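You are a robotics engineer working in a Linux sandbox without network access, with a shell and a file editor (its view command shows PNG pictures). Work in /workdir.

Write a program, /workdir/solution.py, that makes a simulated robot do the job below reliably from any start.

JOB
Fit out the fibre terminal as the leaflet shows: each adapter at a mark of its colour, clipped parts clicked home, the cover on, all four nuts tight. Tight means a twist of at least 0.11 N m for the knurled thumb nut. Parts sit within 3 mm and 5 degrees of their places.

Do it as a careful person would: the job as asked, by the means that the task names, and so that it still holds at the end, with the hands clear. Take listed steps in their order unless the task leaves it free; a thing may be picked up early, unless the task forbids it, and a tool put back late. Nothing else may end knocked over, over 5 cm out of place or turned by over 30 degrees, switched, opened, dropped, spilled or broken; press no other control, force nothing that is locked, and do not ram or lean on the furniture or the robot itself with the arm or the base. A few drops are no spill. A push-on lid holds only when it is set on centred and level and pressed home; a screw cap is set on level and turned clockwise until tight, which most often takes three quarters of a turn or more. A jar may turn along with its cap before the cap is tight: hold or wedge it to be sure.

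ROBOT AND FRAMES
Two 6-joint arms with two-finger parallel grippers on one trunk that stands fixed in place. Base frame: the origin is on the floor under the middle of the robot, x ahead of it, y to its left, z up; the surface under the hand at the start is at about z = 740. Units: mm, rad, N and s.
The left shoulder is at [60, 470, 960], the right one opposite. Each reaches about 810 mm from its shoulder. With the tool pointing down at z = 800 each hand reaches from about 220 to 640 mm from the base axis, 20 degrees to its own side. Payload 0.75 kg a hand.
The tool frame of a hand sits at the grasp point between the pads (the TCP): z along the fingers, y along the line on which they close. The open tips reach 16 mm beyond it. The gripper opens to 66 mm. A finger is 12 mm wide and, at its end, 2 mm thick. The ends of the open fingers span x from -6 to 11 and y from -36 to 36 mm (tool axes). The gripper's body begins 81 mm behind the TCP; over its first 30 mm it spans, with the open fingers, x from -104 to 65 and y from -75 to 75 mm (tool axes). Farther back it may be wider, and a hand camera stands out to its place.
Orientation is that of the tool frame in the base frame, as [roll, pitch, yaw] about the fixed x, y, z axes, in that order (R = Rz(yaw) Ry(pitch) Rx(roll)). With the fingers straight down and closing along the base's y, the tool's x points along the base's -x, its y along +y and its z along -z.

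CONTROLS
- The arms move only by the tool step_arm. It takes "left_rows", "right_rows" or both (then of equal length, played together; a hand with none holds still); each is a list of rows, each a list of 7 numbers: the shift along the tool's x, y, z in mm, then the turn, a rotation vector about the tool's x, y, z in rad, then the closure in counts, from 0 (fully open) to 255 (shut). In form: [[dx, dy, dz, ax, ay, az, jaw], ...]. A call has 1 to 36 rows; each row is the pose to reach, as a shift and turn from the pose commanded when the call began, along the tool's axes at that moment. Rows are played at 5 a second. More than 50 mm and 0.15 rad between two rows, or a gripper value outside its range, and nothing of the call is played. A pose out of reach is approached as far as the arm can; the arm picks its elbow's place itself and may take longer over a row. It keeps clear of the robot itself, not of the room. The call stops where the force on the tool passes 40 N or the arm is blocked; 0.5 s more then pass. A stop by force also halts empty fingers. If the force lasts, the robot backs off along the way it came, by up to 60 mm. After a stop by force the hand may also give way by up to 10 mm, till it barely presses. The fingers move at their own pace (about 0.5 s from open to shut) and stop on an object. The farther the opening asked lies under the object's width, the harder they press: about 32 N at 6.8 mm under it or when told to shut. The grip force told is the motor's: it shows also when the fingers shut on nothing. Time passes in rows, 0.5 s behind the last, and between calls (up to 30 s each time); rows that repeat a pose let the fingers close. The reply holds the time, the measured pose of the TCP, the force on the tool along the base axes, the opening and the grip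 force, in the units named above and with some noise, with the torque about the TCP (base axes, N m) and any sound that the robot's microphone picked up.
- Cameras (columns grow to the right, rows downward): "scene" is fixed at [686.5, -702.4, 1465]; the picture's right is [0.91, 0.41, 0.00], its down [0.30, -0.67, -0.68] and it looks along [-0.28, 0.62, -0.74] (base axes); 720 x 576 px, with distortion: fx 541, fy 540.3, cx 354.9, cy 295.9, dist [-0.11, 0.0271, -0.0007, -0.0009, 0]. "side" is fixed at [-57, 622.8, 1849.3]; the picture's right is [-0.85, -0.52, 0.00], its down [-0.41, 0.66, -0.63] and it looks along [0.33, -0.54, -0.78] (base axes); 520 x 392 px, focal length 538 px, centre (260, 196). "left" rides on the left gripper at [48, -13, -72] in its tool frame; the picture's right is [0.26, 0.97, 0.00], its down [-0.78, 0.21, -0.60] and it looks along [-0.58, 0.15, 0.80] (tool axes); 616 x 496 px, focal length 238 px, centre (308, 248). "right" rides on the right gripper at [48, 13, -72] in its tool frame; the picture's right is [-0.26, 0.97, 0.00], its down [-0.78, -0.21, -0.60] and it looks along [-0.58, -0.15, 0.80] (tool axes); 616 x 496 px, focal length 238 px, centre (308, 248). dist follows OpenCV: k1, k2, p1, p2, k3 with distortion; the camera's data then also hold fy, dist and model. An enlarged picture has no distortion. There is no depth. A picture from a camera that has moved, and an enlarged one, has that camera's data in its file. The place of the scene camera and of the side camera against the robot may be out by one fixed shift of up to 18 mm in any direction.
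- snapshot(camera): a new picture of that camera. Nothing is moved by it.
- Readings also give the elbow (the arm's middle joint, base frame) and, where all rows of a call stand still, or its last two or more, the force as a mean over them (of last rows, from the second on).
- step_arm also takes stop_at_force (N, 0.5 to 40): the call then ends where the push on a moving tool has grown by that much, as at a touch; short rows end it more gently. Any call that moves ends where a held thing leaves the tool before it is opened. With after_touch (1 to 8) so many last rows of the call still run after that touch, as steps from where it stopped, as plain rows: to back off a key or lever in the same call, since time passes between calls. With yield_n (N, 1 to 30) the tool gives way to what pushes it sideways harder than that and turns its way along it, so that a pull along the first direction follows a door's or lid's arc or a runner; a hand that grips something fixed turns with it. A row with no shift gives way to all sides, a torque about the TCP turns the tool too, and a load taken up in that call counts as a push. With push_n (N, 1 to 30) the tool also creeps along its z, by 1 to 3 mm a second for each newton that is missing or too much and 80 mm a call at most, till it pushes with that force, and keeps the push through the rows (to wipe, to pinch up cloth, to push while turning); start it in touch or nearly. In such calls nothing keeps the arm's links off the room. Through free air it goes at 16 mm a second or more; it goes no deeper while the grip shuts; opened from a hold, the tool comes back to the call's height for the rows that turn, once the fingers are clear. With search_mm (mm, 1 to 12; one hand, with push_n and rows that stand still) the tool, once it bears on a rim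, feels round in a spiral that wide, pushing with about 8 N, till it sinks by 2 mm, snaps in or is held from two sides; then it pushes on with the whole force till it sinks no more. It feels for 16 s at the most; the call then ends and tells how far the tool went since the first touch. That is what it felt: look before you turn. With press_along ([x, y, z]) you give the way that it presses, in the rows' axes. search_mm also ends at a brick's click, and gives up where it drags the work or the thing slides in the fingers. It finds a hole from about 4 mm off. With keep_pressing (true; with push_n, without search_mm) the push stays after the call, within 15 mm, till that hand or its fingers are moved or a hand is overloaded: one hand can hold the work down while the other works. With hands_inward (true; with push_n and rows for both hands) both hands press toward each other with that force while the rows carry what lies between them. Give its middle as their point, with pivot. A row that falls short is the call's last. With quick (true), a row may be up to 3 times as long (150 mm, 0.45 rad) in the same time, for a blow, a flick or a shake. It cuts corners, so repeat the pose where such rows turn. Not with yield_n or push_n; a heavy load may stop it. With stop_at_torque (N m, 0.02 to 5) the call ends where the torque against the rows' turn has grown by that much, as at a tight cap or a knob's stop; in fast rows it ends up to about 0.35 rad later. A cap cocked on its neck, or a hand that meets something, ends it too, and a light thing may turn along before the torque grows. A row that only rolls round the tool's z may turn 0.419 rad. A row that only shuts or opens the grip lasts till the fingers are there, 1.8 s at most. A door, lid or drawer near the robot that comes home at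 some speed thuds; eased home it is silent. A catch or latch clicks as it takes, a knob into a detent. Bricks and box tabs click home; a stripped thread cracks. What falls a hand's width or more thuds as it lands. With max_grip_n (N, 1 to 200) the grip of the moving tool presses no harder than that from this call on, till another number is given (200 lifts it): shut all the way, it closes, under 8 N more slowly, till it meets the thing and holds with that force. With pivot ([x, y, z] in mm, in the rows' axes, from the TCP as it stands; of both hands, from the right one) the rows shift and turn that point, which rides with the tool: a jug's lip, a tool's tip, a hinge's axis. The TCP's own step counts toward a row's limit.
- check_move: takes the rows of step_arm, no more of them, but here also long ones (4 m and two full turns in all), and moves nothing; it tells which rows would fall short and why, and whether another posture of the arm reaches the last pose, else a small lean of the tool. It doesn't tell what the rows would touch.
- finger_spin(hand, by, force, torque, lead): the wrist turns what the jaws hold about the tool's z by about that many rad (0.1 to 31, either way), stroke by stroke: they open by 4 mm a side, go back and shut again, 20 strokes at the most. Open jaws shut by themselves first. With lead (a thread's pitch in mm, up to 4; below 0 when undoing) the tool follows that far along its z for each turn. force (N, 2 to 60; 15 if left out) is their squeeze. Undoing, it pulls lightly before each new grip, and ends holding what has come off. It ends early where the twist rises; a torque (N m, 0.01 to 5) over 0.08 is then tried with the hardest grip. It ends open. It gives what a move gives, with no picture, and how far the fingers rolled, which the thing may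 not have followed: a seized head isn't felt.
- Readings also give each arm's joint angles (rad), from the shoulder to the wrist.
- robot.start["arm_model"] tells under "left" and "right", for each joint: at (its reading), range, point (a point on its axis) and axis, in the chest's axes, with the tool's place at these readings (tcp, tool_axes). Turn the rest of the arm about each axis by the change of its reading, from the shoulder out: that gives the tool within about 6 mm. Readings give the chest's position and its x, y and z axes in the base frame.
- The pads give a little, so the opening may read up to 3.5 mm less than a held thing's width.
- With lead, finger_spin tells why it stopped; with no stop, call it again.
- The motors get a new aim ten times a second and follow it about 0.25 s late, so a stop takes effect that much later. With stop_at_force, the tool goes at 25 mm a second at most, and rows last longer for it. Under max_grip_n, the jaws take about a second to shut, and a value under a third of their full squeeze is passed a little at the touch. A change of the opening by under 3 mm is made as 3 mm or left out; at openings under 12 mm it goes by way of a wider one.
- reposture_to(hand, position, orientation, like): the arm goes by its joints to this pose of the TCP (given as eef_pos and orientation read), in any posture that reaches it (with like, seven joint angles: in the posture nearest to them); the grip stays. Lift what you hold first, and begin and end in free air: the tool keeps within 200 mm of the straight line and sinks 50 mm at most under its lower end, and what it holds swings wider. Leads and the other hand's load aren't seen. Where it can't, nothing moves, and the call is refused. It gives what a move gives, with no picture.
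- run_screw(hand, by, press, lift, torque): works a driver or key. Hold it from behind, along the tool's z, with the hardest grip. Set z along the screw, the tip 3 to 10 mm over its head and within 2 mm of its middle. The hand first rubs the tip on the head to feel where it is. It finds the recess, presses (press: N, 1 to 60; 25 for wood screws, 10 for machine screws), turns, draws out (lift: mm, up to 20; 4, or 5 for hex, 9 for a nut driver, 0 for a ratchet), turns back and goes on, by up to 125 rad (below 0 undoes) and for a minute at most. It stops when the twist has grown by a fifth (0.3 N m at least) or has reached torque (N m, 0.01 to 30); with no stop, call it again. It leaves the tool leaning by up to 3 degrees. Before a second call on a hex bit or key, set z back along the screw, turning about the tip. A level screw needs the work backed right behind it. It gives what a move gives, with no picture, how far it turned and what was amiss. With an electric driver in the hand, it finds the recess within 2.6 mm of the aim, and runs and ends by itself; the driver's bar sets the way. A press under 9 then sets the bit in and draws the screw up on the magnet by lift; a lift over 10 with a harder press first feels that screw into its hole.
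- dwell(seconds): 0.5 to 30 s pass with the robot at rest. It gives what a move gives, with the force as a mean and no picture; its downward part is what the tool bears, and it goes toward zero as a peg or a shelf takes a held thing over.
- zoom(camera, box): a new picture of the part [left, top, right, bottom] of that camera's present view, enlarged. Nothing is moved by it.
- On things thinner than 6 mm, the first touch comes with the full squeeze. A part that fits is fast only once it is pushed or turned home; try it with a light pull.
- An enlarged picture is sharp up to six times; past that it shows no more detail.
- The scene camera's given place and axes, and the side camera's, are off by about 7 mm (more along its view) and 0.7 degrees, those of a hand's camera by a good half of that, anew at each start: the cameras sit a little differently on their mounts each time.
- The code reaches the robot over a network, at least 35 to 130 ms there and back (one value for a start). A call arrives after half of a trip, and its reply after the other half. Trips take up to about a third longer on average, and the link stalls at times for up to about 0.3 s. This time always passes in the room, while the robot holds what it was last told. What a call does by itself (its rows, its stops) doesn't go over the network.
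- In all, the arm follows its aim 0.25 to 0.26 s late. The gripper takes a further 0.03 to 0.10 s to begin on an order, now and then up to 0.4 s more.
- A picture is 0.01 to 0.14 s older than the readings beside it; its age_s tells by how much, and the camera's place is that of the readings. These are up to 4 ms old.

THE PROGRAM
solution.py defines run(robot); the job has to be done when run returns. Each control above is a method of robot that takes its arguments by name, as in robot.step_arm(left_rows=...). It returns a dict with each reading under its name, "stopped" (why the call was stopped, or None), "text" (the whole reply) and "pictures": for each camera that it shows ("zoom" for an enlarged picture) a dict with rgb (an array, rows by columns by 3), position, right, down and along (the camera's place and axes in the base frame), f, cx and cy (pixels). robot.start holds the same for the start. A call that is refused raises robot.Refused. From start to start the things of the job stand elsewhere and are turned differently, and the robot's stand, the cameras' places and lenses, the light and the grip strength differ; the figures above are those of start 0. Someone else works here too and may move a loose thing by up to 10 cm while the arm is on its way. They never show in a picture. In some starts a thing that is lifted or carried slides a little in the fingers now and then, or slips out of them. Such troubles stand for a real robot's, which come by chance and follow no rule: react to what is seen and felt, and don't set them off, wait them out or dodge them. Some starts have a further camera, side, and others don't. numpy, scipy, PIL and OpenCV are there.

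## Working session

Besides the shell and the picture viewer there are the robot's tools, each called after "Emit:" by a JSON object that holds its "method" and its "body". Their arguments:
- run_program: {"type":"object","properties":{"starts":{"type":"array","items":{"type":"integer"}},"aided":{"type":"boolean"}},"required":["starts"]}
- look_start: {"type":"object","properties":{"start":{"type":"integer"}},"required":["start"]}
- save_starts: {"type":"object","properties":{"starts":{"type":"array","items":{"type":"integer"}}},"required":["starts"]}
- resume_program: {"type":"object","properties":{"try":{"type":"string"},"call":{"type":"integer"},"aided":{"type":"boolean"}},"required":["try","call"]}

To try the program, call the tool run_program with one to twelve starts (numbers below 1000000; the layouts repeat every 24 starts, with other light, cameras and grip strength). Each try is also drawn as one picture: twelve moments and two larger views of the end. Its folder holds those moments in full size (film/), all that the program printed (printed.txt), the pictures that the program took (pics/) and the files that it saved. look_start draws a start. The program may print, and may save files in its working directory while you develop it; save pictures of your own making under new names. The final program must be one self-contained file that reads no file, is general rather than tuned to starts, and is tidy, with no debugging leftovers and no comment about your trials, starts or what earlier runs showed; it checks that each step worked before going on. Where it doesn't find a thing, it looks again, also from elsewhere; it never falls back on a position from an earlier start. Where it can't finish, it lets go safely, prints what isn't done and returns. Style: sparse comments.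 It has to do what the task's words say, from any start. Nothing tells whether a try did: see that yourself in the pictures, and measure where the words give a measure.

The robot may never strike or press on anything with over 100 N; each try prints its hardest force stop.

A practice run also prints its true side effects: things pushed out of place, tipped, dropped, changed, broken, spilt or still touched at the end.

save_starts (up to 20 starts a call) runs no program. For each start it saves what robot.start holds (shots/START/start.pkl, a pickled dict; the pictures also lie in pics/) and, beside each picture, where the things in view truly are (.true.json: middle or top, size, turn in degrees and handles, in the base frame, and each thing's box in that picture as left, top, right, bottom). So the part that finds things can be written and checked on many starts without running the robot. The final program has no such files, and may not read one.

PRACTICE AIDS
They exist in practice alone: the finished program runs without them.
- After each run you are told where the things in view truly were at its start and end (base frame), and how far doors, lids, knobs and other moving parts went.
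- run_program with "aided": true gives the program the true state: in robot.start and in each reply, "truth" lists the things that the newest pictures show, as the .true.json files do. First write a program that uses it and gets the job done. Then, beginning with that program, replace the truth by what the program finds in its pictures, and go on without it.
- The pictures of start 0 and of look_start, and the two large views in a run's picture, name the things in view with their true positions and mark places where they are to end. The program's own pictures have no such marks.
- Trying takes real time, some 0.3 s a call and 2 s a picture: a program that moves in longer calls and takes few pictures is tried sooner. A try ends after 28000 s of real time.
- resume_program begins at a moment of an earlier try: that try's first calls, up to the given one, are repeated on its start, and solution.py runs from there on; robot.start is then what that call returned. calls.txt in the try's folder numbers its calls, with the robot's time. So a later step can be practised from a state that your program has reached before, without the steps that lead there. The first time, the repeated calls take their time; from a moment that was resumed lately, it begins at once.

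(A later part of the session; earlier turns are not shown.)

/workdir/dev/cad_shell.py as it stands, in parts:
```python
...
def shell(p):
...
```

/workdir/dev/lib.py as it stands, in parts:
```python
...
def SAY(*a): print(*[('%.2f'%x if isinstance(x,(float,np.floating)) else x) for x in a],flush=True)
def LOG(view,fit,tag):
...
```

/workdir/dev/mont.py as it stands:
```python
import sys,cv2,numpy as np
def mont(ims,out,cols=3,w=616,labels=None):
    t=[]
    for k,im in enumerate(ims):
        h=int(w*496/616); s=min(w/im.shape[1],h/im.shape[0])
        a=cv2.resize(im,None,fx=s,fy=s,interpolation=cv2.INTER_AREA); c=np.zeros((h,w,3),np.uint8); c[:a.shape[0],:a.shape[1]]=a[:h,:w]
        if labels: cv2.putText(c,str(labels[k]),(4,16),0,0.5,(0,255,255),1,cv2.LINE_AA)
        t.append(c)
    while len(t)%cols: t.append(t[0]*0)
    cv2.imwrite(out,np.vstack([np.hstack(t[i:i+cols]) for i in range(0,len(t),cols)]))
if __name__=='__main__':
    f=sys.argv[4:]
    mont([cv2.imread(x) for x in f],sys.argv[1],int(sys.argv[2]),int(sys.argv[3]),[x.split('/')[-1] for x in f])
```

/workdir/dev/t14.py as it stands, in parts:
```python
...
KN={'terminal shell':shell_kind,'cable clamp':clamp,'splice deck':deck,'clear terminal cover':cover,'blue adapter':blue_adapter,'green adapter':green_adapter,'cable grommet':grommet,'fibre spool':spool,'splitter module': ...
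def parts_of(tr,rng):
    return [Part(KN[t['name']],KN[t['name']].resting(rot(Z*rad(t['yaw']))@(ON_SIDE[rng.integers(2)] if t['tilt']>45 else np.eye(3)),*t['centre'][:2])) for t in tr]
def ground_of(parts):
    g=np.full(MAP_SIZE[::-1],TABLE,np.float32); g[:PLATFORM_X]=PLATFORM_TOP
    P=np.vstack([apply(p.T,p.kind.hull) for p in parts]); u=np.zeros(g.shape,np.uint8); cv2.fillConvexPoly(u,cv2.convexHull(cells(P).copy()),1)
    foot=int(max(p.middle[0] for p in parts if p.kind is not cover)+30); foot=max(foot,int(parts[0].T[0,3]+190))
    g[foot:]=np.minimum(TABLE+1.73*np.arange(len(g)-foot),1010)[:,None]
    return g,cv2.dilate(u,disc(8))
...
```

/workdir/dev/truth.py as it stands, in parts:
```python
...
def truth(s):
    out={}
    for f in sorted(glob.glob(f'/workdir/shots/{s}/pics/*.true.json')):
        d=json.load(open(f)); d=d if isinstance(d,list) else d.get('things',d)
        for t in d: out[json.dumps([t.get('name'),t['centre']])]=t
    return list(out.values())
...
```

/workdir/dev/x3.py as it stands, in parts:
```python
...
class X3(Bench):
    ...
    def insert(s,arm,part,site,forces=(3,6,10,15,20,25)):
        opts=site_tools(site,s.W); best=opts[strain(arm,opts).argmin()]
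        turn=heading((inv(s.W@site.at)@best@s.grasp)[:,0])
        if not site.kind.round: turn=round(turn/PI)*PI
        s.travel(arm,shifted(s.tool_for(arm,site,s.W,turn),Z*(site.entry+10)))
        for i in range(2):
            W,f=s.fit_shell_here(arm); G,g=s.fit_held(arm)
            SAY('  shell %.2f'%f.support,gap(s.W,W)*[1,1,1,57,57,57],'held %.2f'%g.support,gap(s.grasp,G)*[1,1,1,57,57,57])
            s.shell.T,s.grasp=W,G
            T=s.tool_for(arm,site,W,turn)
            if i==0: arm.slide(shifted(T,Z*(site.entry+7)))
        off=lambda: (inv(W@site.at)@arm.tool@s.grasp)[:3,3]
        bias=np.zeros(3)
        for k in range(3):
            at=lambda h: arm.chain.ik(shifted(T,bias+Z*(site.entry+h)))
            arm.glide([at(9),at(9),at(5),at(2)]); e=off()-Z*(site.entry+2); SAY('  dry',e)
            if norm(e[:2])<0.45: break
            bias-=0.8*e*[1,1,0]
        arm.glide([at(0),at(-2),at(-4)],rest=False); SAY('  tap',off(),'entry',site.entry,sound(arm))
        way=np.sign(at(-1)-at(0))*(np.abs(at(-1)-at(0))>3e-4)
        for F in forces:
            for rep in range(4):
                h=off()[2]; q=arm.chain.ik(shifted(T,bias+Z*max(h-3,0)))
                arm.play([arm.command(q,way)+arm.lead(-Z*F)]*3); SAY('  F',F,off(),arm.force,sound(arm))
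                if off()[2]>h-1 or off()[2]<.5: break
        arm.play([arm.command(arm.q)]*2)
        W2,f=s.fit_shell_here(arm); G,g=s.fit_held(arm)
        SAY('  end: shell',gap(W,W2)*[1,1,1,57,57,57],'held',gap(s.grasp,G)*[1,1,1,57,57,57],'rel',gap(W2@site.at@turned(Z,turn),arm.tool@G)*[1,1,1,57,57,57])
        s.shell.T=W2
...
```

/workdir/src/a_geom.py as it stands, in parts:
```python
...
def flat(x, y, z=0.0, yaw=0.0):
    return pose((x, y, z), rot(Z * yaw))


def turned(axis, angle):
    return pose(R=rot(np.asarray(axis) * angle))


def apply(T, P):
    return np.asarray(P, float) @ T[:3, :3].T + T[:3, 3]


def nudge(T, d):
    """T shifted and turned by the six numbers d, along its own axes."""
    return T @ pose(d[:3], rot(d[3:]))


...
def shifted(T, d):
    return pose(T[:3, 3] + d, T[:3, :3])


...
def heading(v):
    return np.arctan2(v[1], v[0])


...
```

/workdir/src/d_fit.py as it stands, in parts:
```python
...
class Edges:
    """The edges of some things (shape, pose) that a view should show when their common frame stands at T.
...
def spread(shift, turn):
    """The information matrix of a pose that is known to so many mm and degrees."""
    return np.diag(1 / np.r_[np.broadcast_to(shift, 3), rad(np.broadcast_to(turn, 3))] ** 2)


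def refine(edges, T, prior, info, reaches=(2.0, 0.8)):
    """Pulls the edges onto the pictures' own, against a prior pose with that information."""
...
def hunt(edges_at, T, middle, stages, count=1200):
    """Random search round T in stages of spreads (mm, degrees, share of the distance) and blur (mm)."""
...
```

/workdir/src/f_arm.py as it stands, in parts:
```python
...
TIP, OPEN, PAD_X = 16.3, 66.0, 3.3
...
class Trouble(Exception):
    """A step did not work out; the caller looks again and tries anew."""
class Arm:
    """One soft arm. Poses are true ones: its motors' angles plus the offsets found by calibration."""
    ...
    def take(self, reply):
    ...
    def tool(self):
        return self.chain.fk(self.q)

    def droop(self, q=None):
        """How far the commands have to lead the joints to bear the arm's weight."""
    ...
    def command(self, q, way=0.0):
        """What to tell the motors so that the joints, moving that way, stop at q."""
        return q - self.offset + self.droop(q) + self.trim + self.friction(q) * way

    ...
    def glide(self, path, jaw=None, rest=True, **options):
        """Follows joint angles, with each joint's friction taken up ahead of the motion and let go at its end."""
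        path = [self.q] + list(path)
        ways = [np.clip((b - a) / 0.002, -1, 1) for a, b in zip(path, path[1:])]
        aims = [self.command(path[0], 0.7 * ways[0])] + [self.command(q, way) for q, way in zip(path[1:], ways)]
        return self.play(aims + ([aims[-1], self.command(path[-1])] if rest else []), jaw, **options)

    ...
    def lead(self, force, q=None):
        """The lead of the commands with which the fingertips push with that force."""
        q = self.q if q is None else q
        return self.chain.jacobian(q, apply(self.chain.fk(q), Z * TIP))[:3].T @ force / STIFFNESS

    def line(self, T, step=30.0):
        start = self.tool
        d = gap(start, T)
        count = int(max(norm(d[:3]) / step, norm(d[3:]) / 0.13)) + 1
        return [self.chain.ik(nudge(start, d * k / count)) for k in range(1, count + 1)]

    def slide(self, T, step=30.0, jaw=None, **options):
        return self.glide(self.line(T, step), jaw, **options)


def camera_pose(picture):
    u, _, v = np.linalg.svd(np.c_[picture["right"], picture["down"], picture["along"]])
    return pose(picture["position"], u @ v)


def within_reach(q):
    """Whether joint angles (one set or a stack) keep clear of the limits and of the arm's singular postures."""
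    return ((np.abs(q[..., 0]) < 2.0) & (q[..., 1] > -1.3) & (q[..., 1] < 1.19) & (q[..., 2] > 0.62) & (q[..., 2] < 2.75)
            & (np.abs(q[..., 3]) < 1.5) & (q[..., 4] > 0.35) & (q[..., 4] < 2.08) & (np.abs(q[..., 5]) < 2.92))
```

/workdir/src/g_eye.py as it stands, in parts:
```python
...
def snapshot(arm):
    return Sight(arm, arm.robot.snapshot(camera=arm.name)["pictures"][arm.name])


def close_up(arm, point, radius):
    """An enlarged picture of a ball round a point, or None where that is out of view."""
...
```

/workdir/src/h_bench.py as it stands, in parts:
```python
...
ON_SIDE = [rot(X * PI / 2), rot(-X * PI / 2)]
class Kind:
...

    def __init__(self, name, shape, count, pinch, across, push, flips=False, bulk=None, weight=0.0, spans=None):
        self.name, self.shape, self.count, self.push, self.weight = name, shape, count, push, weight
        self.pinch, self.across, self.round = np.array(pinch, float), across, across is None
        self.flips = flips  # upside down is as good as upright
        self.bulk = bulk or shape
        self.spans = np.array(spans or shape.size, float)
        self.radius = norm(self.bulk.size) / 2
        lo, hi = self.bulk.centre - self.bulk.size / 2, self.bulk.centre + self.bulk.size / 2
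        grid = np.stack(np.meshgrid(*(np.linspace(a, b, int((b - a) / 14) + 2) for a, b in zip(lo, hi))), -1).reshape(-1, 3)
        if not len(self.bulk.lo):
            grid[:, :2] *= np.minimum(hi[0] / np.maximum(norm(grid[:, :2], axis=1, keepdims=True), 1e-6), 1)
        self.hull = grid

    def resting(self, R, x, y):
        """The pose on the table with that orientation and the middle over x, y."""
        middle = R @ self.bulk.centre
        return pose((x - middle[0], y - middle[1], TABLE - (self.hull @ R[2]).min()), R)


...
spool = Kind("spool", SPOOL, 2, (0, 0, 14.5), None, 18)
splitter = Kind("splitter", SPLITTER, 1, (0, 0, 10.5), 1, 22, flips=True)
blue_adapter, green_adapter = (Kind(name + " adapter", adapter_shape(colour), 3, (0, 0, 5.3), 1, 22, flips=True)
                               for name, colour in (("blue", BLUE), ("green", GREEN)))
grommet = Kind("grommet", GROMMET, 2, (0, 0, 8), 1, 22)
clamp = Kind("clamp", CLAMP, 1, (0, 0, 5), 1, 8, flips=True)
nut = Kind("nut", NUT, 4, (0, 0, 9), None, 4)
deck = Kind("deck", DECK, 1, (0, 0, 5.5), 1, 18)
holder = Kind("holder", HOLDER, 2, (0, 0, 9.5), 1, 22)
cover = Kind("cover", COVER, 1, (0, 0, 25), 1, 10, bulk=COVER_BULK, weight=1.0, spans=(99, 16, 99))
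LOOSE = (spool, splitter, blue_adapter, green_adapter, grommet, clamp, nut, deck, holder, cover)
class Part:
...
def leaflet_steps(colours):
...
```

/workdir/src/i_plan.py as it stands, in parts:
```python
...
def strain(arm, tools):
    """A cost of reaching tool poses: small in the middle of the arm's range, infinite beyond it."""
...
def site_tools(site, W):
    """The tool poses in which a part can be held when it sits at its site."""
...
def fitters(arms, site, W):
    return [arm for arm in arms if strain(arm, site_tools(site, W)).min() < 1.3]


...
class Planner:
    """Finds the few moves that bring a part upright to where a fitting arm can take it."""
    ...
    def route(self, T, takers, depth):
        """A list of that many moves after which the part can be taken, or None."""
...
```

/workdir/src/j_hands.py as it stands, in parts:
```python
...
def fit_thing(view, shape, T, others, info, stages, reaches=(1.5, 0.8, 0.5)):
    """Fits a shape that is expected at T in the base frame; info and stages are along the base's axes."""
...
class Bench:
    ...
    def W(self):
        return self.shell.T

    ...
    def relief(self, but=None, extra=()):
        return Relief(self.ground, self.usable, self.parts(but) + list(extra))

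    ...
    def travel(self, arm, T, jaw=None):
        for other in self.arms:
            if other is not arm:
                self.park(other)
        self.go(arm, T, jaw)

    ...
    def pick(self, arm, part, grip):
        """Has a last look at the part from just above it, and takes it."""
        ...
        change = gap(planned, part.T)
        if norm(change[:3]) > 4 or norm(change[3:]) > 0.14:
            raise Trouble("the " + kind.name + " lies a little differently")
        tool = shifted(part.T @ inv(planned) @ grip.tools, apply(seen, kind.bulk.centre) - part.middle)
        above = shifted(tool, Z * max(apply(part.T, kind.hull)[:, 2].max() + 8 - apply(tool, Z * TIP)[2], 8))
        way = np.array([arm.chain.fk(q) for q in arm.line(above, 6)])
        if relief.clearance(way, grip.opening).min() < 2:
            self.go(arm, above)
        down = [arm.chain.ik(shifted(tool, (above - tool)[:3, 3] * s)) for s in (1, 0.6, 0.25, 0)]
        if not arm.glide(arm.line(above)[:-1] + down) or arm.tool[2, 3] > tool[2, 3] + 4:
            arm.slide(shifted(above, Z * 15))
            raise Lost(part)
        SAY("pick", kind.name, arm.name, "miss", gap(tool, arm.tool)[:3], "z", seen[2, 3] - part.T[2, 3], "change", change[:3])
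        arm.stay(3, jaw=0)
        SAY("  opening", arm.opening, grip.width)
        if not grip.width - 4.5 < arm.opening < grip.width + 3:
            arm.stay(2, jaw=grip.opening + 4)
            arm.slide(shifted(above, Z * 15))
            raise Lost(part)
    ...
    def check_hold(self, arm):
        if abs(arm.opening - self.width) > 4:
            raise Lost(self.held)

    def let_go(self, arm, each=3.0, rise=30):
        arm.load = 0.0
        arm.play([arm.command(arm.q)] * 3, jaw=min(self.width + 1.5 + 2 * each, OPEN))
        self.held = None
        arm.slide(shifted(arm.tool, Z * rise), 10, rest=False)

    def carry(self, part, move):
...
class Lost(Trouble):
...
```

View /workdir/start0/pics/000_scene.png

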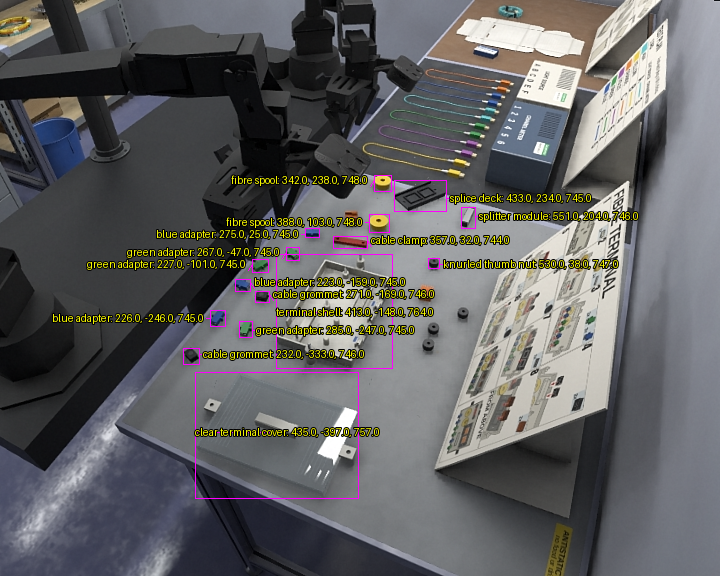

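```bash
cd /workdir && ls runs/015_start3/dbg | wc -l && cd runs/015_start3/dbg && python3 /workdir/dev/mont.py /tmp/m.jpg 4 400 004.jpg 006.jpg 008.jpg 010.jpg 013.jpg 014.jpg 016.jpg 018.jpg 020.jpg 022.jpg 023.jpg 025.jpg; head -c 1500 ../calls.txt; cat /workdir/dev/t14.py /workdir/dev/truth.py
```

```text
38
1 1.5 s reposture_to
2 4.9 s step_arm
3 5.8 s reposture_to
4 10.4 s step_arm
5 12.0 s step_arm
6 12.1 s zoom
7 14.5 s step_arm
8 15.9 s step_arm
9 18.8 s step_arm
10 20.4 s step_arm
11 21.6 s step_arm
12 23.0 s step_arm
13 28.6 s step_arm
14 32.5 s step_arm
15 34.8 s step_arm
16 34.9 s zoom
17 37.2 s step_arm
18 38.7 s step_arm
19 44.0 s step_arm
20 46.5 s step_arm
21 46.6 s snapshot
22 46.9 s zoom
23 48.5 s step_arm
24 48.5 s snapshot
25 48.8 s zoom
26 50.9 s step_arm
27 53.2 s step_arm
28 55.2 s step_arm
29 56.6 s step_arm
30 57.9 s step_arm
31 59.1 s step_arm
32 60.3 s step_arm
33 61.5 s step_arm
34 62.7 s step_arm
35 63.9 s step_arm
36 65.1 s step_arm
37 66.4 s step_arm
38 68.1 s step_arm
39 69.1 s step_arm
40 69.2 s snapshot
41 69.5 s zoom
42 70.8 s step_arm
43 72.4 s step_arm
44 72.5 s snapshot
45 72.8 s zoom
46 77.6 s step_arm
47 80.5 s step_arm
48 83.3 s step_arm
49 83.4 s zoom
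50 85.9 s step_arm
51 87.3 s step_arm
52 94.0 s step_arm
53 98.8 s step_arm
54 100.6 s step_arm
55 101.9 s step_arm
56 103.3 s step_arm
57 108.3 s step_arm
58 110.7 s step_arm
59 116.4 s step_arm
60 116.6 s zoom
61 119.0 s step_arm
62 120.4 s step_arm
63 124.3 s step_arm
64 124.4 s snapshot
65 124.7 s zoom
66 126.3 s step_arm
67 126.4 s snapshot
68 126.6 s zoom
69 128.8 s step_arm
70 130.8 s step_arm
71 132.8 s step_arm
72 134.2 s step_arm
73 135.4 s step_arm
74 136.6 s step_arm
75 137.9 s step_arm
76 139.1 s step_arm
77 140.3 s step_arm
78 141.5 s step_arm
79 142.5 s step_arm
80 142.6 s snapshfrom lib import *
from truth import truth
import time
class Rob: pass
def arms_of(s):
    r=Rob(); r.start=pickle.load(open(f'/workdir/shots/{s}/start.pkl','rb')); return [Arm(r,'right'),Arm(r,'left')]
KN={'terminal shell':shell_kind,'cable clamp':clamp,'splice deck':deck,'clear terminal cover':cover,'blue adapter':blue_adapter,'green adapter':green_adapter,'cable grommet':grommet,'fibre spool':spool,'splitter module':splitter,'knurled thumb nut':nut}
def parts_of(tr,rng):
    return [Part(KN[t['name']],KN[t['name']].resting(rot(Z*rad(t['yaw']))@(ON_SIDE[rng.integers(2)] if t['tilt']>45 else np.eye(3)),*t['centre'][:2])) for t in tr]
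def ground_of(parts):
    g=np.full(MAP_SIZE[::-1],TABLE,np.float32); g[:PLATFORM_X]=PLATFORM_TOP
    P=np.vstack([apply(p.T,p.kind.hull) for p in parts]); u=np.zeros(g.shape,np.uint8); cv2.fillConvexPoly(u,cv2.convexHull(cells(P).copy()),1)
    foot=int(max(p.middle[0] for p in parts if p.kind is not cover)+30); foot=max(foot,int(parts[0].T[0,3]+190))
    g[foot:]=np.minimum(TABLE+1.73*np.arange(len(g)-foot),1010)[:,None]
    return g,cv2.dilate(u,disc(8))
if __name__=='__main__':
  for s in map(int,sys.argv[1:]):
    arms=arms_of(s); parts=parts_of(truth(s),np.random.default_rng(s)); parts.sort(key=lambda p:p.kind is not shell_kind); g,u=ground_of(parts); out=[]; t0=time.time()
    for p in parts[1:]:
        pl=Planner(arms,lambda T:Relief(g,u,[o for o in parts if o is not p]+([] if T is None else [Part(p.kind,T)])),p.kind)
        for d in range(5):
            r=pl.route(p.T,arms[:1],d)
            if r is not None: break
        if r!=[]: out.append(p.kind.name[:6]+':'+('NONE' if r is None else '+'.join('%s%d(%.1f)'%(m.arm.name[0],np.degrees(m.grip.tilt),m.cost) for m in r)))
    print(s,'%.0fs'%(time.time()-t0),' '.join(out),flush=True)
import json,glob,numpy as np
def truth(s):
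    out={}
    for f in sorted(glob.glob(f'/workdir/shots/{s}/pics/*.true.json')):
        d=json.load(open(f)); d=d if isinstance(d,list) else d.get('things',d)
        for t in d: out[json.dumps([t.get('name'),t['centre']])]=t
    return list(out.values())
if __name__=='__main__':
    for t in truth(1): print(t)
```

View /tmp/m.jpg

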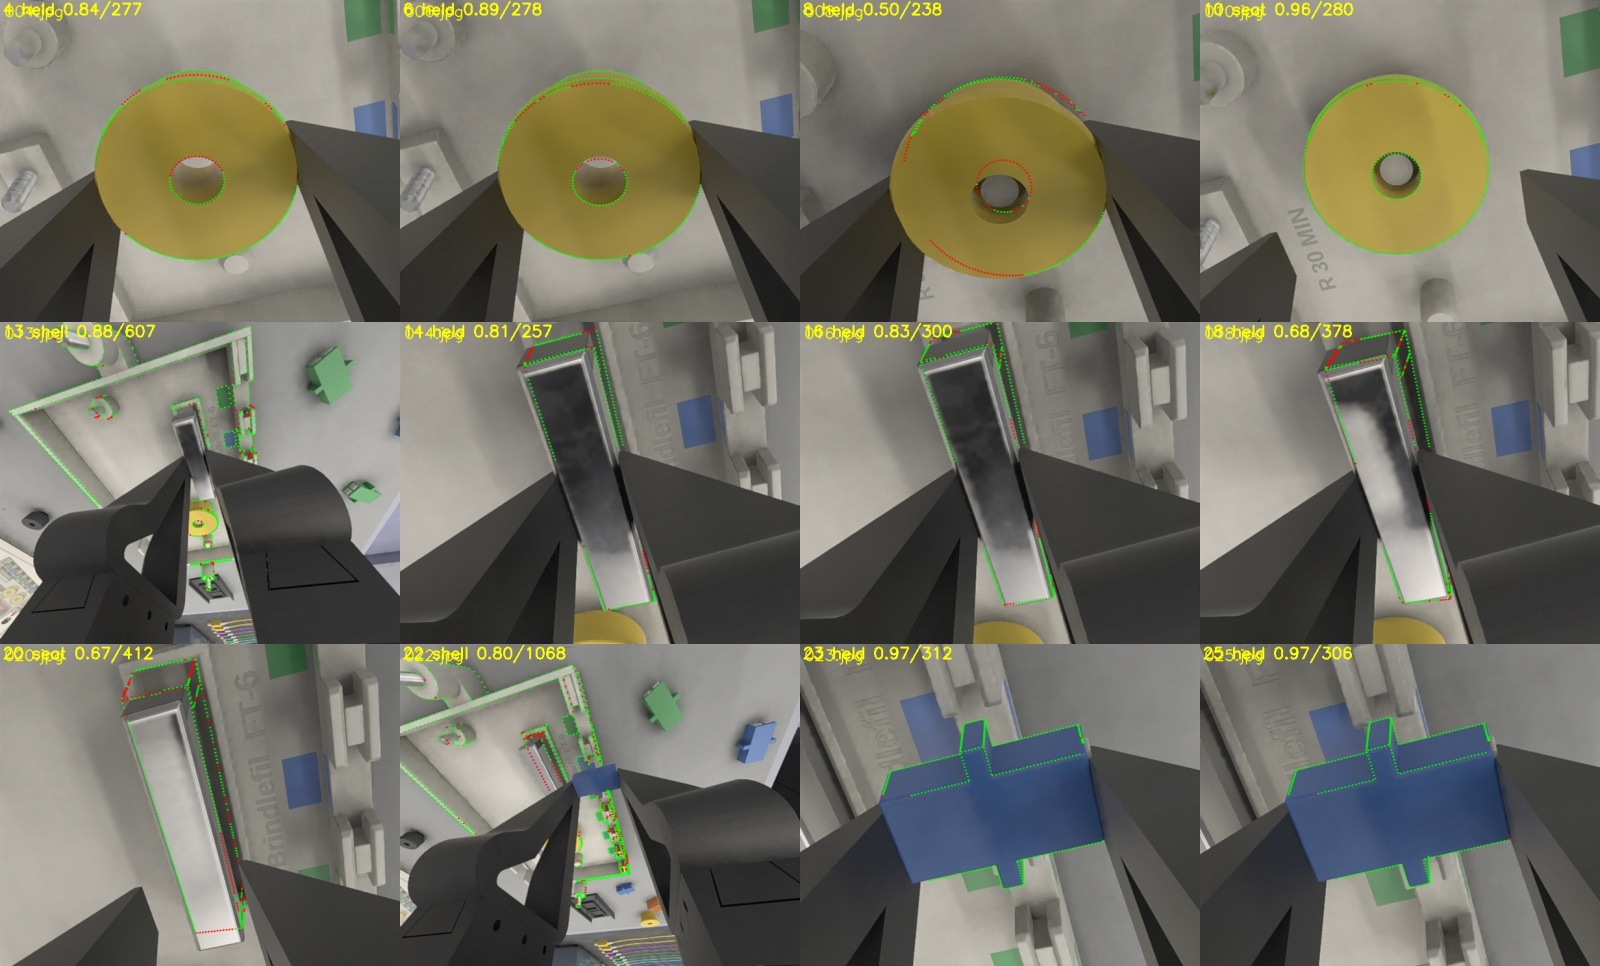

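```bash
cd /workdir
python3 - <<'E'
import re
p='/workdir/src/f_arm.py'; s=open(p).read()
s=s.replace('''    def slide(self, T, step=30.0, jaw=None, **options):
        return self.glide(self.line(T, step), jaw, **options)
''','''    def slide(self, T, step=30.0, jaw=None, **options):
        return self.glide(self.line(T, step), jaw, **options)

    def settle_over(self, T, points, tolerance, tries):
        """Comes down on T until these points of the tool land over their places; returns the aim that does it."""
        aim = T
        for attempt in range(tries):
            if not self.glide([self.chain.ik(shifted(aim, Z * h)) for h in (7, 7, 3.5, 0)]):
                raise Trouble("the arm was stopped on its way down")
            miss = apply(self.tool, points) - apply(T, points)
            SAY("   dry", gap(T, self.tool) * [1, 1, 1, 57, 57, 57])
            if norm(miss[:, :2], axis=1).max() < tolerance:
                break
            aim = nudge(aim, (0.9 if attempt == 0 else 0.6) * gap(self.tool, T) * [1, 1, 1, 0, 0, 1])
        return aim
''')
open(p,'w').write(s)
p='/workdir/src/j_hands.py'; s=open(p).read()
s=s.replace('''        down = [arm.chain.ik(shifted(tool, (above - tool)[:3, 3] * s)) for s in (1, 0.6, 0.25, 0)]
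        if not arm.glide(arm.line(above)[:-1] + down) or arm.tool[2, 3] > tool[2, 3] + 4:
''','''        aim = arm.settle_over(above, [Z * TIP], 1.1, 3)
        down = [arm.chain.ik(shifted(aim, (tool - above)[:3, 3] * s)) for s in (0.4, 0.75, 1)]
        if not arm.glide(down) or arm.tool[2, 3] > tool[2, 3] + 4:
''')
open(p,'w').write(s)
E
cat > src/k_seat.py <<'E'


# ---------------------------------------------------------------- seating parts

class Seater(Bench):
    """Brings held parts into their sites."""

    def sight_shell(self, arm):
        """Fits the shell from where the hand is, as that arm sees it."""
        view = snapshot(arm)
        things = [(SHELL, HERE)] + [(site.kind.shape, site.at) for site in self.sites if site.done]
        others = [] if self.held is None else [(self.held.kind.shape, inv(self.W) @ view.tool @ self.grasp)]
        edges = lambda T: Edges(view, things, T, others, floor=HERE)
        start = inv(view.camera) @ self.W
        T = hunt(edges, start, SHELL.centre, ((1.5, 0.6, 0.005, 1.2),), 500)
        fit = refine([edges(T)], T, start, spread((5, 5, 2), (0.5, 0.5, 3)), (2, 1, 0.6))
        LOG(view, fit, "shell")
        SAY("  shell %.2f" % fit.support, gap(self.W, view.camera @ fit.T) * [1, 1, 1, 57, 57, 57])
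        if fit.support < 0.62:
            raise Lost(self.shell)
        self.shell.T = view.camera @ fit.T

    def sight_held(self, arm):
        """Fits the part in the fingers, first where it was and then farther off, in case it has slid."""
        kind = self.held.kind
        view = close_up(arm, apply(arm.tool @ self.grasp, kind.shape.centre), kind.radius + 6)
        T = view.tool @ self.grasp
        around = self.around(T[:3, 3])
        near = fit_thing(view, kind.shape, T, around, spread((1, 1, 0.25), (0.6, 0.6, 1.5)), ((0.6, 0.6, 0.001, 0.6),))
        far = fit_thing(view, kind.shape, T, around, spread(4, 8), ((2, 5, 0.005, 1.5), (0.7, 2, 0.004, 0.6)))
        fit = far if far.support > near.support + 0.07 else near
        LOG(view, fit, "held")
        SAY("  held %.2f %.2f" % (near.support, far.support), gap(T, near.world) * [1, 1, 1, 57, 57, 57], gap(T, far.world) * [1, 1, 1, 57, 57, 57])
        self.grasp = inv(view.tool) @ fit.world
        return fit.support

    def home_tool(self, arm, site):
        """The tool pose at which the held part sits in its site."""
        options = site_tools(site, self.W)
        best = options[strain(arm, options).argmin()]
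        R = (inv(self.W @ site.at) @ best @ self.grasp)[:3, :3]
        yaw = heading(R[:, 0]) if site.kind.round else round(heading(R[:, 0]) / PI) * PI
        return self.W @ site.at @ turned(Z, yaw) @ inv(self.grasp)

    def press(self, arm, home, aim, forces, floor):
        """Pushes down ever harder until the part snaps or is down; returns whether it snapped."""
        for force in forces:
            for _ in range(5):
                before = arm.tool[2, 3] - home[2, 3]
                q = arm.chain.ik(shifted(aim, Z * max(before - 2.5, floor)))
                way = np.clip((arm.chain.ik(shifted(aim, -Z * 6)) - arm.chain.ik(aim)) / 0.002, -1, 1)
                arm.play([arm.command(q, way) + arm.lead(-Z * force)] * 2)
                SAY("   F", force, gap(home, arm.tool)[:3] * [1, 1, -1], arm.force, arm.heard())
                if "snap" in arm.text:
                    return True
                if arm.tool[2, 3] - home[2, 3] > before - 0.8:
                    break
        return False

    def enter(self, arm, site):
        """Lowers the held part until it is in its guides; returns the tool's home pose and the aim for it."""
        kind = site.kind
        self.travel(arm, shifted(self.home_tool(arm, site), Z * (site.entry + 10)))
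        for attempt in range(5):
            self.check_hold(arm)
            self.sight_shell(arm)
            self.sight_held(arm)
            home = self.home_tool(arm, site)
            guided = apply(self.grasp, kind.guided)
            aim = arm.settle_over(shifted(home, Z * (site.entry + 3)), guided, 0.5, 6)
            aim = shifted(aim, -Z * (site.entry + 3))
            arm.glide([arm.chain.ik(shifted(aim, Z * (site.entry + h))) for h in (1, -1, -3, -4.5)], rest=False)
            SAY("  tap", gap(home, arm.tool)[:3] * [1, 1, -1], "entry", site.entry, arm.force, arm.heard())
            if arm.tool[2, 3] - home[2, 3] > site.entry - 2.5:
                self.press(arm, home, aim, (2,), -2)
            miss = norm((apply(arm.tool, guided) - apply(home, guided))[:, :2], axis=1).max()
            if arm.tool[2, 3] - home[2, 3] < site.entry - 2.5 or miss < 0.7:
                return home, aim
            arm.slide(shifted(home, Z * (site.entry + 10)), 6)
        raise Trouble("the " + kind.name + " does not go in")
E
python3 - <<'E'
p='/workdir/src/h_bench.py'; s=open(p).read()
s=s.replace("bulk=None, weight=0.0, spans=None):","bulk=None, weight=0.0, spans=None, ends=0):")
s=s.replace("        self.bulk = bulk or shape\n","        self.guided = np.array([(-ends, 0, 0), (ends, 0, 0)], float)\n        self.bulk = bulk or shape\n")
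s=s.replace('1, 22, flips=True)\nblue','1, 22, flips=True, ends=28)\nblue')
s=s.replace('(0, 0, 5), 1, 8, flips=True)','(0, 0, 5), 1, 8, flips=True, ends=26)')
s=s.replace('(0, 0, 5.5), 1, 18)','(0, 0, 5.5), 1, 18, ends=43)')
s=s.replace('spans=(99, 16, 99))','spans=(99, 16, 99), ends=111)')
open(p,'w').write(s)
E
cat > dev/x4.py <<'E'
from lib import *
from t14 import KN,parts_of,ground_of
Arm.heard=lambda a:[l for l in a.text.split('\n') if not l.startswith(('left','right','time','chest'))]
DATA=[]
_play=Arm.play
def play(a,aims,jaw=None,**o):
    q0,aim0=a.motors.copy(),a.aim.copy(); r=_play(a,aims,jaw,**o)
    DATA.append(dict(arm=a.name,q0=q0,aim0=aim0,aims=np.array(aims),q1=a.motors.copy(),offset=a.offset,droop=a.droop(),force=a.force,ok=r,by=sys._getframe(2).f_code.co_name,load=a.load))
    return r
Arm.play=play
def dump(): pickle.dump(DATA,open('plays.pkl','wb'))
class X4(Seater):
    def verify(s,arm,site):
        s.sight_shell(arm); k=site.kind; T=s.W@site.at; v=close_up(arm,apply(T,k.shape.centre),k.radius+6)
        g=fit_thing(v,k.shape,T,s.around(T[:3,3]),spread((1,1,3),4),((.6,2,.012,.8),)); LOG(v,g,'seat'); SAY('  seat %.2f'%g.support,gap(T,g.world)*[1,1,1,57,57,57])
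    def fetch(s,site):
        takers=fitters(s.arms,site,s.W)
        for tries in range(8):
            cands=sorted([p for p in s.loose if p.kind is site.kind],key=lambda p:norm(p.middle-takers[0].chain.shoulder)); p=cands[0]
            pl=Planner(s.arms,lambda T:s.relief(p,[] if T is None else [Part(p.kind,T)]),p.kind)
            for d in range(4):
                r=pl.route(p.T,takers,d)
                if r is not None: break
            try:
                if r: SAY('carry',p.kind.name,len(r),np.degrees(r[0].grip.tilt),r[0].T[:2,3]); s.carry(p,r[0]); continue
                arm,grip=pl.take(p.T,takers); s.pick(arm,p,grip); return arm,p
            except Lost: raise
            except Trouble as e: SAY('trouble',e)
def setup(robot,s=3):
    from truth import truth
    b=X4(robot); L,R,W=pickle.load(open('/workdir/dev/cal10b.pkl','rb'))[s]
    for a,c in zip(b.arms,(R,L)): a.offset,a.mount=c.offset,c.mount; a.aim_known=False
    parts=parts_of(truth(s),np.random.default_rng(0)); parts.sort(key=lambda p:p.kind is not shell_kind)
    b.ground,b.usable=ground_of(parts); b.shell.T=W; b.loose=parts[1:]
    b.sites=leaflet_steps([blue_adapter,blue_adapter,green_adapter,green_adapter,blue_adapter,green_adapter])
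    return b
E
cat > solution.py <<'E'
import sys; sys.path.insert(0,'/workdir/dev')
from x4 import *
import traceback
def run(robot):
    b=setup(robot)
    b.loose+=[Part(holder,flat(340,-87,740,rad(165))),Part(holder,flat(368,61,740,0))]
    for p in b.loose:
        if p.kind is grommet and p.T[0,3]<400: p.T=grommet.resting(rot(Z*rad(284))@ON_SIDE[0],324,-354)
    try:
      for k in (2,7,8,9,11,12,14,15):
        site=b.sites[k]; SAY('SITE',k,site.kind.name)
        arm,p=b.fetch(site); home,aim=b.enter(arm,site)
        if site.kind is nut:
            b.press(arm,home,aim,(2,),-2)
            for i in range(3):
                arm.take(robot.finger_spin(hand=arm.name,by=25,lead=0.8,torque=0.15)); SAY(arm.heard(),gap(home,arm.tool)*[1,1,-1,57,57,57],arm.opening)
                arm.aim_known=False
                b.held=None; b.sight_shell(arm)
                if 'twist' in arm.text or 'tight' in arm.text: break
            b.loose.remove(p); arm.slide(shifted(arm.tool,Z*30),10,jaw=arm.opening)
        else:
            b.press(arm,home,aim,(4,8,12,16,20) if site.kind is not clamp else (3,),-2)
            arm.play([arm.command(arm.q)]*2); b.sight_held(arm)
            b.loose.remove(p); b.let_go(arm,rise=35)
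        b.verify(arm,site); site.done=True
    except Exception: traceback.print_exc(file=sys.stdout)
    dump()
E
python3 -c "
import sys; sys.path.insert(0,'dev')
from truth import truth
for t in truth(3): print(t['name'],t['centre'],t['yaw'],t['tilt'])"
```

```text
terminal shell [461.0, -176.0, 764.0] -91.0 0
cable clamp [581.0, 45.0, 744.0] 78.0 0
splice deck [483.0, 61.0, 745.0] 96.0 0
clear terminal cover [486.0, -431.0, 757.0] 173.0 0
blue adapter [410.0, -3.0, 745.0] -74.0 0
blue adapter [294.0, -266.0, 745.0] 46.0 0
green adapter [295.0, -133.0, 745.0] -126.0 0
green adapter [313.0, -457.0, 745.0] -3.0 0
blue adapter [278.0, -199.0, 745.0] -1.0 0
green adapter [344.0, -241.0, 745.0] 29.0 0
cable grommet [591.0, -125.0, 746.0] 147.0 90
cable grommet [324.0, -354.0, 746.0] 104.0 90
fibre spool [305.0, 98.0, 748.0] 164.0 0
fibre spool [385.0, 131.0, 748.0] 42.0 0
splitter module [326.0, -12.0, 746.0] -2.0 90
knurled thumb nut [620.0, -187.0, 747.0] 167.0 0
```

Emit:
{"method": "run_program", "body": {"starts": [3]}}

```text
start 3: the program ran to its end; ended at 150 s after 94 calls; force stops 0; side effects: none; picture: runs/016_start3/film.png
truly, at the start (base frame, mm): terminal shell middle [461.0, -176.0, 764.0], turned -91.0 degrees; cable clamp middle [581.0, 45.0, 744.0], turned 78.0 degrees; splice deck middle [483.0, 61.0, 745.0], turned 96.0 degrees; clear terminal cover middle [486.0, -431.0, 757.0], turned 173.0 degrees; blue adapter middle [410.0, -3.0, 745.0], turned -74.0 degrees; blue adapter middle [294.0, -266.0, 745.0], turned 46.0 degrees; green adapter middle [295.0, -133.0, 745.0], turned -126.0 degrees; green adapter middle [313.0, -457.0, 745.0], turned -3.0 degrees; blue adapter middle [278.0, -199.0, 745.0], turned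 -1.0 degrees; green adapter middle [344.0, -241.0, 745.0], turned 29.0 degrees; cable grommet middle [591.0, -125.0, 746.0], turned 147.0 degrees; cable grommet middle [324.0, -354.0, 746.0], turned 104.0 degrees; fibre spool middle [305.0, 98.0, 748.0], turned 164.0 degrees; fibre spool middle [385.0, 131.0, 748.0], turned 42.0 degrees; splitter module middle [326.0, -12.0, 746.0], turned -2.0 degrees; knurled thumb nut middle [620.0, -187.0, 747.0], turned 167.0 degrees
truly, at the end (base frame, mm): terminal shell middle [460.0, -176.0, 764.0], turned -91.0 degrees; cable clamp middle [581.0, 45.0, 744.0], turned 78.0 degrees; splice deck middle [483.0, 61.0, 745.0], turned 96.0 degrees; clear terminal cover middle [486.0, -431.0, 757.0], turned 173.0 degrees; blue adapter middle [410.0, -3.0, 745.0], turned -74.0 degrees; blue adapter middle [395.0, -218.0, 757.0], turned 89.0 degrees; green adapter middle [295.0, -133.0, 745.0], turned -126.0 degrees; green adapter middle [395.0, -247.0, 756.0], turned 89.0 degrees; blue adapter middle [278.0, -199.0, 745.0], turned -1.0 degrees; green adapter middle [344.0, -241.0, 745.0], turned 29.0 degrees; cable grommet middle [591.0, -125.0, 746.0], turned 147.0 degrees; cable grommet middle [324.0, -354.0, 746.0], turned 104.0 degrees; fibre spool middle [305.0, 98.0, 748.0], turned 164.0 degrees; fibre spool middle [385.0, 131.0, 748.0], turned 42.0 degrees; splitter module middle [430.0, -222.0, 751.0], turned -91.0 degrees; knurled thumb nut middle [620.0, -187.0, 747.0], turned 167.0 degrees
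ss [1.74 0.59 0.75] z -0.53 change [ 1.25 -1.18  0.  ]
  opening 25.70 27.30
  shell 0.81 [ 0.45  0.   -0.06  0.15  0.02 -0.01]
  held 0.99 0.58 [ 2.22 -0.82 -0.86 -0.23 -1.02 -0.32] [ 2.74 -0.94 -1.77 -0.07 -1.35 -0.15]
   dry [ 1.59  1.1   0.5  -0.3   0.19 -0.  ]
   dry [-0.41 -1.24 -0.31 -0.1   0.08  0.05]
   dry [-0.7  -0.8  -0.85 -0.05 -0.01  0.02]
   dry [-0.53 -0.16 -0.25 -0.12 -0.06  0.03]
   dry [-0.16  0.22 -0.09 -0.11 -0.05  0.09]
  tap [-1.09 -0.02  7.38] entry 10.70 [-4.6 -2.1  5.4] []
   F 4 [-1.41 -0.63  5.1 ] [-2.2 -0.9  6.8] []
   F 4 [-1.42 -0.51  3.88] [-2.1 -2.3  8.9] []
   F 4 [-1.43 -0.75  3.03] [-2.2 -1.9 11.7] []
   F 4 [-1.45 -0.77  2.86] [-3.1 -1.7 11.4] []
   F 8 [-1.31 -0.61 -0.68] [-0.3  0.6  9.5] ['heard: snap']
  held 0.82 0.73 [ 0.17  0.15 -0.31  0.55 -0.38  0.12] [ 0.8   0.56 -1.33  2.43 -0.96  1.3 ]
  shell 0.81 [ 0.17 -0.67  0.06  0.05  0.06  0.02]
  seat 0.84 [-0.27 -0.74  1.02 -2.    0.2   0.22]
SITE 8 green adapter
   dry [-0.09 -0.81 -0.53 -0.03  0.16  0.19]
pick green adapter right miss [-1.37 -0.36 -0.4 ] z -1.18 change [2.66 0.52 0.  ]
  opening 25.70 27.30
  shell 0.82 [-0.03  0.41  0.07  0.01 -0.04 -0.04]
  held 0.91 0.84 [-0.22 -0.75 -0.09 -0.35 -0.67 -1.  ] [-0.1  -0.85 -0.27 -0.94 -1.04 -1.16]
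   dry [ 2.09  0.59  0.95 -0.33  0.1   0.27]
   dry [-0.06 -0.48 -1.09 -0.07  0.05  0.04]
  tap [-0.84 -1.36  7.4 ] entry 10.70 [-2.  -1.8  5. ] []
   F 4 [-0.97 -1.06  5.44] [-0.3 -0.5  8. ] []
   F 4 [-0.99 -1.08  4.9 ] [-1.2 -1.5 10.2] []
   F 8 [-1.06 -1.22  3.3 ] [ 0.2 -1.2 11.9] []
   F 8 [-1.09 -1.24  2.75] [ 0.4 -0.8 14. ] []
   F 12 [-0.95 -0.58 -1.34] [ 3.9  1.  11.9] ['heard: snap']
  held 0.79 0.74 [-0.02 -0.    0.19  0.22 -0.87  0.09] [-0.1   0.14  1.24  0.81 -6.11  0.61]
  shell 0.82 [ 0.38 -0.44  0.12  0.05  0.05 -0.11]
  seat 0.86 [-0.37 -0.26  0.14  0.2   0.63  0.05]
SITE 9 grommet
Traceback (most recent call last):
  File "solution.py", line 12, in run
    arm,p=b.fetch(site); home,aim=b.enter(arm,site)
          ~~~~~~~^^^^^^
  File "/workdir/dev/x4.py", line 19, in fetch
    cands=sorted([p for p in s.loose if p.kind is site.kind],key=lambda p:norm(p.middle-takers[0].chain.shoulder)); p=cands[0]
  File "/workdir/dev/x4.py", line 19, in <lambda>
    cands=sorted([p for p in s.loose if p.kind is site.kind],key=lambda p:norm(p.middle-takers[0].chain.shoulder)); p=cands[0]
                                                                                        ~~~~~~^^^
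IndexError: list index out of range
```

```bash
cd /workdir && head -32 runs/016_start3/printed.txt; cat > dev/t16.py <<'E'
from lib import *
D=[d for f in sys.argv[1:] for d in pickle.load(open(f+'/plays.pkl','rb'))]
np.set_printoptions(precision=1)
for d in D:
    if d['by'] in('settle_over','pick','enter') and len(d['aims'])>3:
        A=d['aims']; 
        tgt=(A[-1] if d['by']!='enter' else A[-1])-d['droop']
        print(d['arm'][0],d['by'][:4],'q',np.round(d['q1'][[0,1,2,4]],2).tolist(),'way',np.round((A[-2]-A[-1])*1e3).astype(int),'res',(d['q1']-tgt)*1e3,'moved',(d['q1']-d['q0'])*1e3)
E
python3 dev/t16.py runs/016_start3
```

```text
SITE 2 splitter
carry splitter 1 30.00 [320. -16.]
   dry [-3.17  1.66  0.9  -0.37 -0.18 -0.25]
   dry [ 2.59 -0.25 -0.73  0.02  0.15 -0.22]
   dry [ 1.36  0.53  0.23 -0.26  0.    0.07]
pick splitter left miss [ 0.39 -1.04 -0.7 ] z 0.44 change [-0.27  0.    0.67]
  opening 54.80 56.00
   dry [-0.96 -0.6   1.58  0.   -0.03  0.05]
   dry [ 1.11  1.12 -1.46 -0.08  0.19 -0.1 ]
   dry [-0.31  0.12 -1.77  0.05 -0.07 -0.06]
pick splitter right miss [-0.1  -0.16 -0.95] z -0.23 change [0.29 2.86 0.  ]
  opening 10.90 12.00
  shell 0.88 [-0.15  0.61 -0.46 -0.34  0.08  0.05]
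  held 0.79 0.82 [-0.29  1.6   0.    2.69  0.22 -0.84] [  4.     2.44  -6.45   4.85 -13.6   -2.39]
   dry [ 0.36  2.38  1.2  -0.28  0.3  -0.19]
   dry [-0.52 -0.71 -0.3  -0.08  0.11 -0.05]
   dry [-0.94 -0.54 -1.04 -0.02 -0.1  -0.03]
   dry [-0.01 -0.11  0.32 -0.2   0.11  0.15]
  tap [-0.02 -1.53  3.54] entry 5.80 [-3.1 -2.3  6.5] []
   F 2 [ 0.12 -1.62  0.36] [1.6 0.2 3.6] []
   F 2 [ 0.03 -1.71  0.22] [ 0.2 -0.9 10.8] []
   F 4 [ 0.05 -1.68  0.2 ] [-4.2 -3.7  9.7] []
   F 8 [ 0.14 -1.72  0.22] [-0.8 -1.  14.1] []
   F 12 [ 0.13 -1.66 -0.13] [-4.5 -2.7 16.5] []
   F 16 [ 0.31 -1.44 -0.48] [-2.6 -0.4 20.9] []
   F 20 [ 0.14 -1.4  -1.04] [ 0.2  1.5 25.5] []
  held 0.85 0.89 [-0.15 -0.31  0.01  0.89  0.26 -1.47] [ 0.28  0.83  0.78  2.75 -0.68  0.47]
  shell 0.87 [-0.12 -0.04 -0.03 -0.1   0.    0.05]
  seat 0.94 [ 1.6  -1.21  1.92  1.12 -3.18 -0.21]
SITE 7 blue adapter
   dry [-1.01  0.6  -0.21  0.09 -0.02 -0.28]
   dry [-0.58 -0.04 -0.35  0.19 -0.29 -0.02]
l sett q [-0.93, 0.7, 1.62, 0.51] way [ 0 14 -1 -2 -2  5] res [ 1.7  0.8  7.8 -8.7  1.6  7.3] moved [ -38.1   92.9 -100.9   35.3    1.7  -59. ]
l sett q [-0.93, 0.7, 1.6, 0.51] way [ 0 14 -1 -2 -2  5] res [-1.4 -2.1  6.6 -9.4 -5.3  0.6] moved [ -3.4  -1.5 -13.8  12.2   1.7 -17.7]
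l sett q [-0.93, 0.7, 1.6, 0.52] way [ 0 14 -1 -2 -2  5] res [-2.1  0.4  1.5 -4.8  1.8 -2.1] moved [ 0.5  2.7 -0.2 -1.4  3.8  7.5]
l pick q [-0.93, 0.74, 1.6, 0.49] way [ 0 14 -4 -2 -3  5] res [-0.8 -1.5  2.8 -1.9 -1.6 -3.5] moved [  2.9  37.   -0.6 -42.2 -30.5  50.2]
r sett q [1.02, 0.83, 1.22, 1.1] way [ 0 15  3  0 -2  0] res [ 0.3  6.2 -6.6  0.4 -0.1  1. ] moved [-15.1  44.3  24.5   0.4 -69.1  -0.1]
r sett q [1.02, 0.82, 1.23, 1.1] way [ 0 15  3  0 -2  0] res [ 1.   0.2 -0.5 -1.5  3.7  0.7] moved [  0.2 -12.   12.3  -1.8   3.4  -1.5]
r sett q [1.02, 0.82, 1.23, 1.1] way [ 0 15  3  0 -2  0] res [ 1.  -2.6  0.5  0.2  0.5 -0.5] moved [-0.   2.  -5.1  1.6 -1.8 -0.2]
r pick q [1.02, 0.85, 1.23, 1.07] way [ 0 15  1  0 -2  0] res [ 0.8  0.  -1.6 -1.4  1.6 -2.1] moved [ -0.2  30.8   0.   -1.5 -29.2  -1.6]
r sett q [0.56, 0.63, 1.63, 0.94] way [ 0 13  2  0 -2 -1] res [ 3.   0.3  4.4 -2.   2.4  0.7] moved [-13.8  40.5 -39.5  33.1  45.4 -50.3]
r sett q [0.56, 0.63, 1.62, 0.95] way [ 0 14  2  0 -2 -1] res [ 2.5 -0.2  3.6 -1.  -1.2 -0.8] moved [ -2.5   2.6 -11.1   0.7   3.7  -0.1]
r sett q [0.56, 0.63, 1.62, 0.95] way [ 0 14  2  0 -2 -1] res [ 2.4 -1.8  2.9  2.3 -1.7 -3.1] moved [-0.2 -2.7  2.1  3.3 -2.2 -1.9]
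r sett q [0.56, 0.63, 1.62, 0.95] way [ 0 13  2  0 -2 -1] res [ 2.5  1.3 -0.1  0.4  2.8  1. ] moved [-0.5  2.8  0.2 -1.8  1.6  3.8]
r ente q [0.55, 0.65, 1.62, 0.93] way [ 0 -3  0  0  3  0] res [ -0.6 -17.2  -1.6   3.6   5.3  -4.7] moved [ -3.1  10.9  -0.    3.7 -16.8  -6.9]
r sett q [0.69, 0.32, 2.24, 0.59] way [ 0 10  2  0 -2  0] res [ 3.2  1.  -3.3 -3.   1.8  0.8] moved [  0.2  71.   29.   -3.5 -99.7  -2. ]
r sett q [0.69, 0.31, 2.25, 0.58] way [ 0 10  2  0 -2  0] res [ 3.7 -1.  -1.5 -5.2 -3.   3.4] moved [-1.4 -3.2  5.2 -2.2 -6.9  5. ]
r pick q [0.69, 0.37, 2.25, 0.54] way [ 0 10  0  0 -2  0] res [ 3.7  2.3 -1.1 -1.2  5.  -1.8] moved [ -0.   56.    1.4   3.9 -45.9  -5.2]
r sett q [0.62, 0.54, 1.78, 0.86] way [ 0 13  3  0 -2  0] res [-1.7 -0.4  3.   0.8  3.7 -2.2] moved [ -0.5  15.2  -2.  -17.8   3.5   3.3]
r sett q [0.62, 0.54, 1.77, 0.86] way [ 0 13  3  0 -2  0] res [-2.2  0.4 -0.  -0.2  1.9 -1.2] moved [  0.7   3.8 -10.8  -0.9   3.1   2.1]
r sett q [0.62, 0.54, 1.78, 0.86] way [ 0 13  3  0 -2  0] res [-2.  -0.6 -1.5  0.9  2.7 -1.8] moved [ 0.8 -2.3  2.1  1.1 -1.3 -0.5]
r sett q [0.62, 0.54, 1.78, 0.86] way [ 0 13  3  0 -2  0] res [-2.  -0.2 -1.9  2.9  3.  -2.7] moved [-0.1 -0.   2.7  2.  -2.3 -1.2]
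r sett q [0.62, 0.54, 1.78, 0.86] way [ 0 13  3  0 -2  0] res [-1.6 -0.7 -0.7  2.6  2.4 -0.7] moved [-0.  -0.9  2.5 -0.3 -1.6  1.4]
r ente q [0.62, 0.55, 1.78, 0.84] way [ 0 -3  0  0  4  0] res [ -0.1 -15.1  -3.3   2.6   5.7   0.6] moved [  1.5  15.2  -0.4  -0.1 -17.6   1.5]
r sett q [0.02, 0.21, 2.45, 0.49] way [ 0  9  2  0 -3  0] res [-3.8 -0.9 -2.2  1.8  5.9 -2.1] moved [   2.1   96.    22.6    2.8 -121.9   -1.7]
r pick q [0.02, 0.27, 2.46, 0.42] way [ 0  9  0  0 -3  0] res [-3.6 -0.7 -1.8  5.5 -1.8 -3.8] moved [  0.2  66.5   1.7   3.7 -75.3  -1.7]
r sett q [0.56, 0.5, 1.86, 0.81] way [ 0 12  3  0 -2  0] res [-4.3  0.9  2.7  2.5  2.2 -1.3] moved [  1.9  24.8 -10.7  -4.5  -0.3 -10.1]
r sett q [0.57, 0.49, 1.85, 0.82] way [ 0 12  3  0 -2  0] res [-3.6 -2.3  3.4 -0.2  0.4  1.5] moved [ 3.8 -1.7 -6.2 -2.5  3.7  1.5]
r ente q [0.57, 0.51, 1.85, 0.8] way [ 0 -4  0  0  4  0] res [ -3.2 -13.1  -1.1  -0.    2.7  -0.6] moved [  0.4  19.1  -2.    0.  -19.3  -1.9]
```

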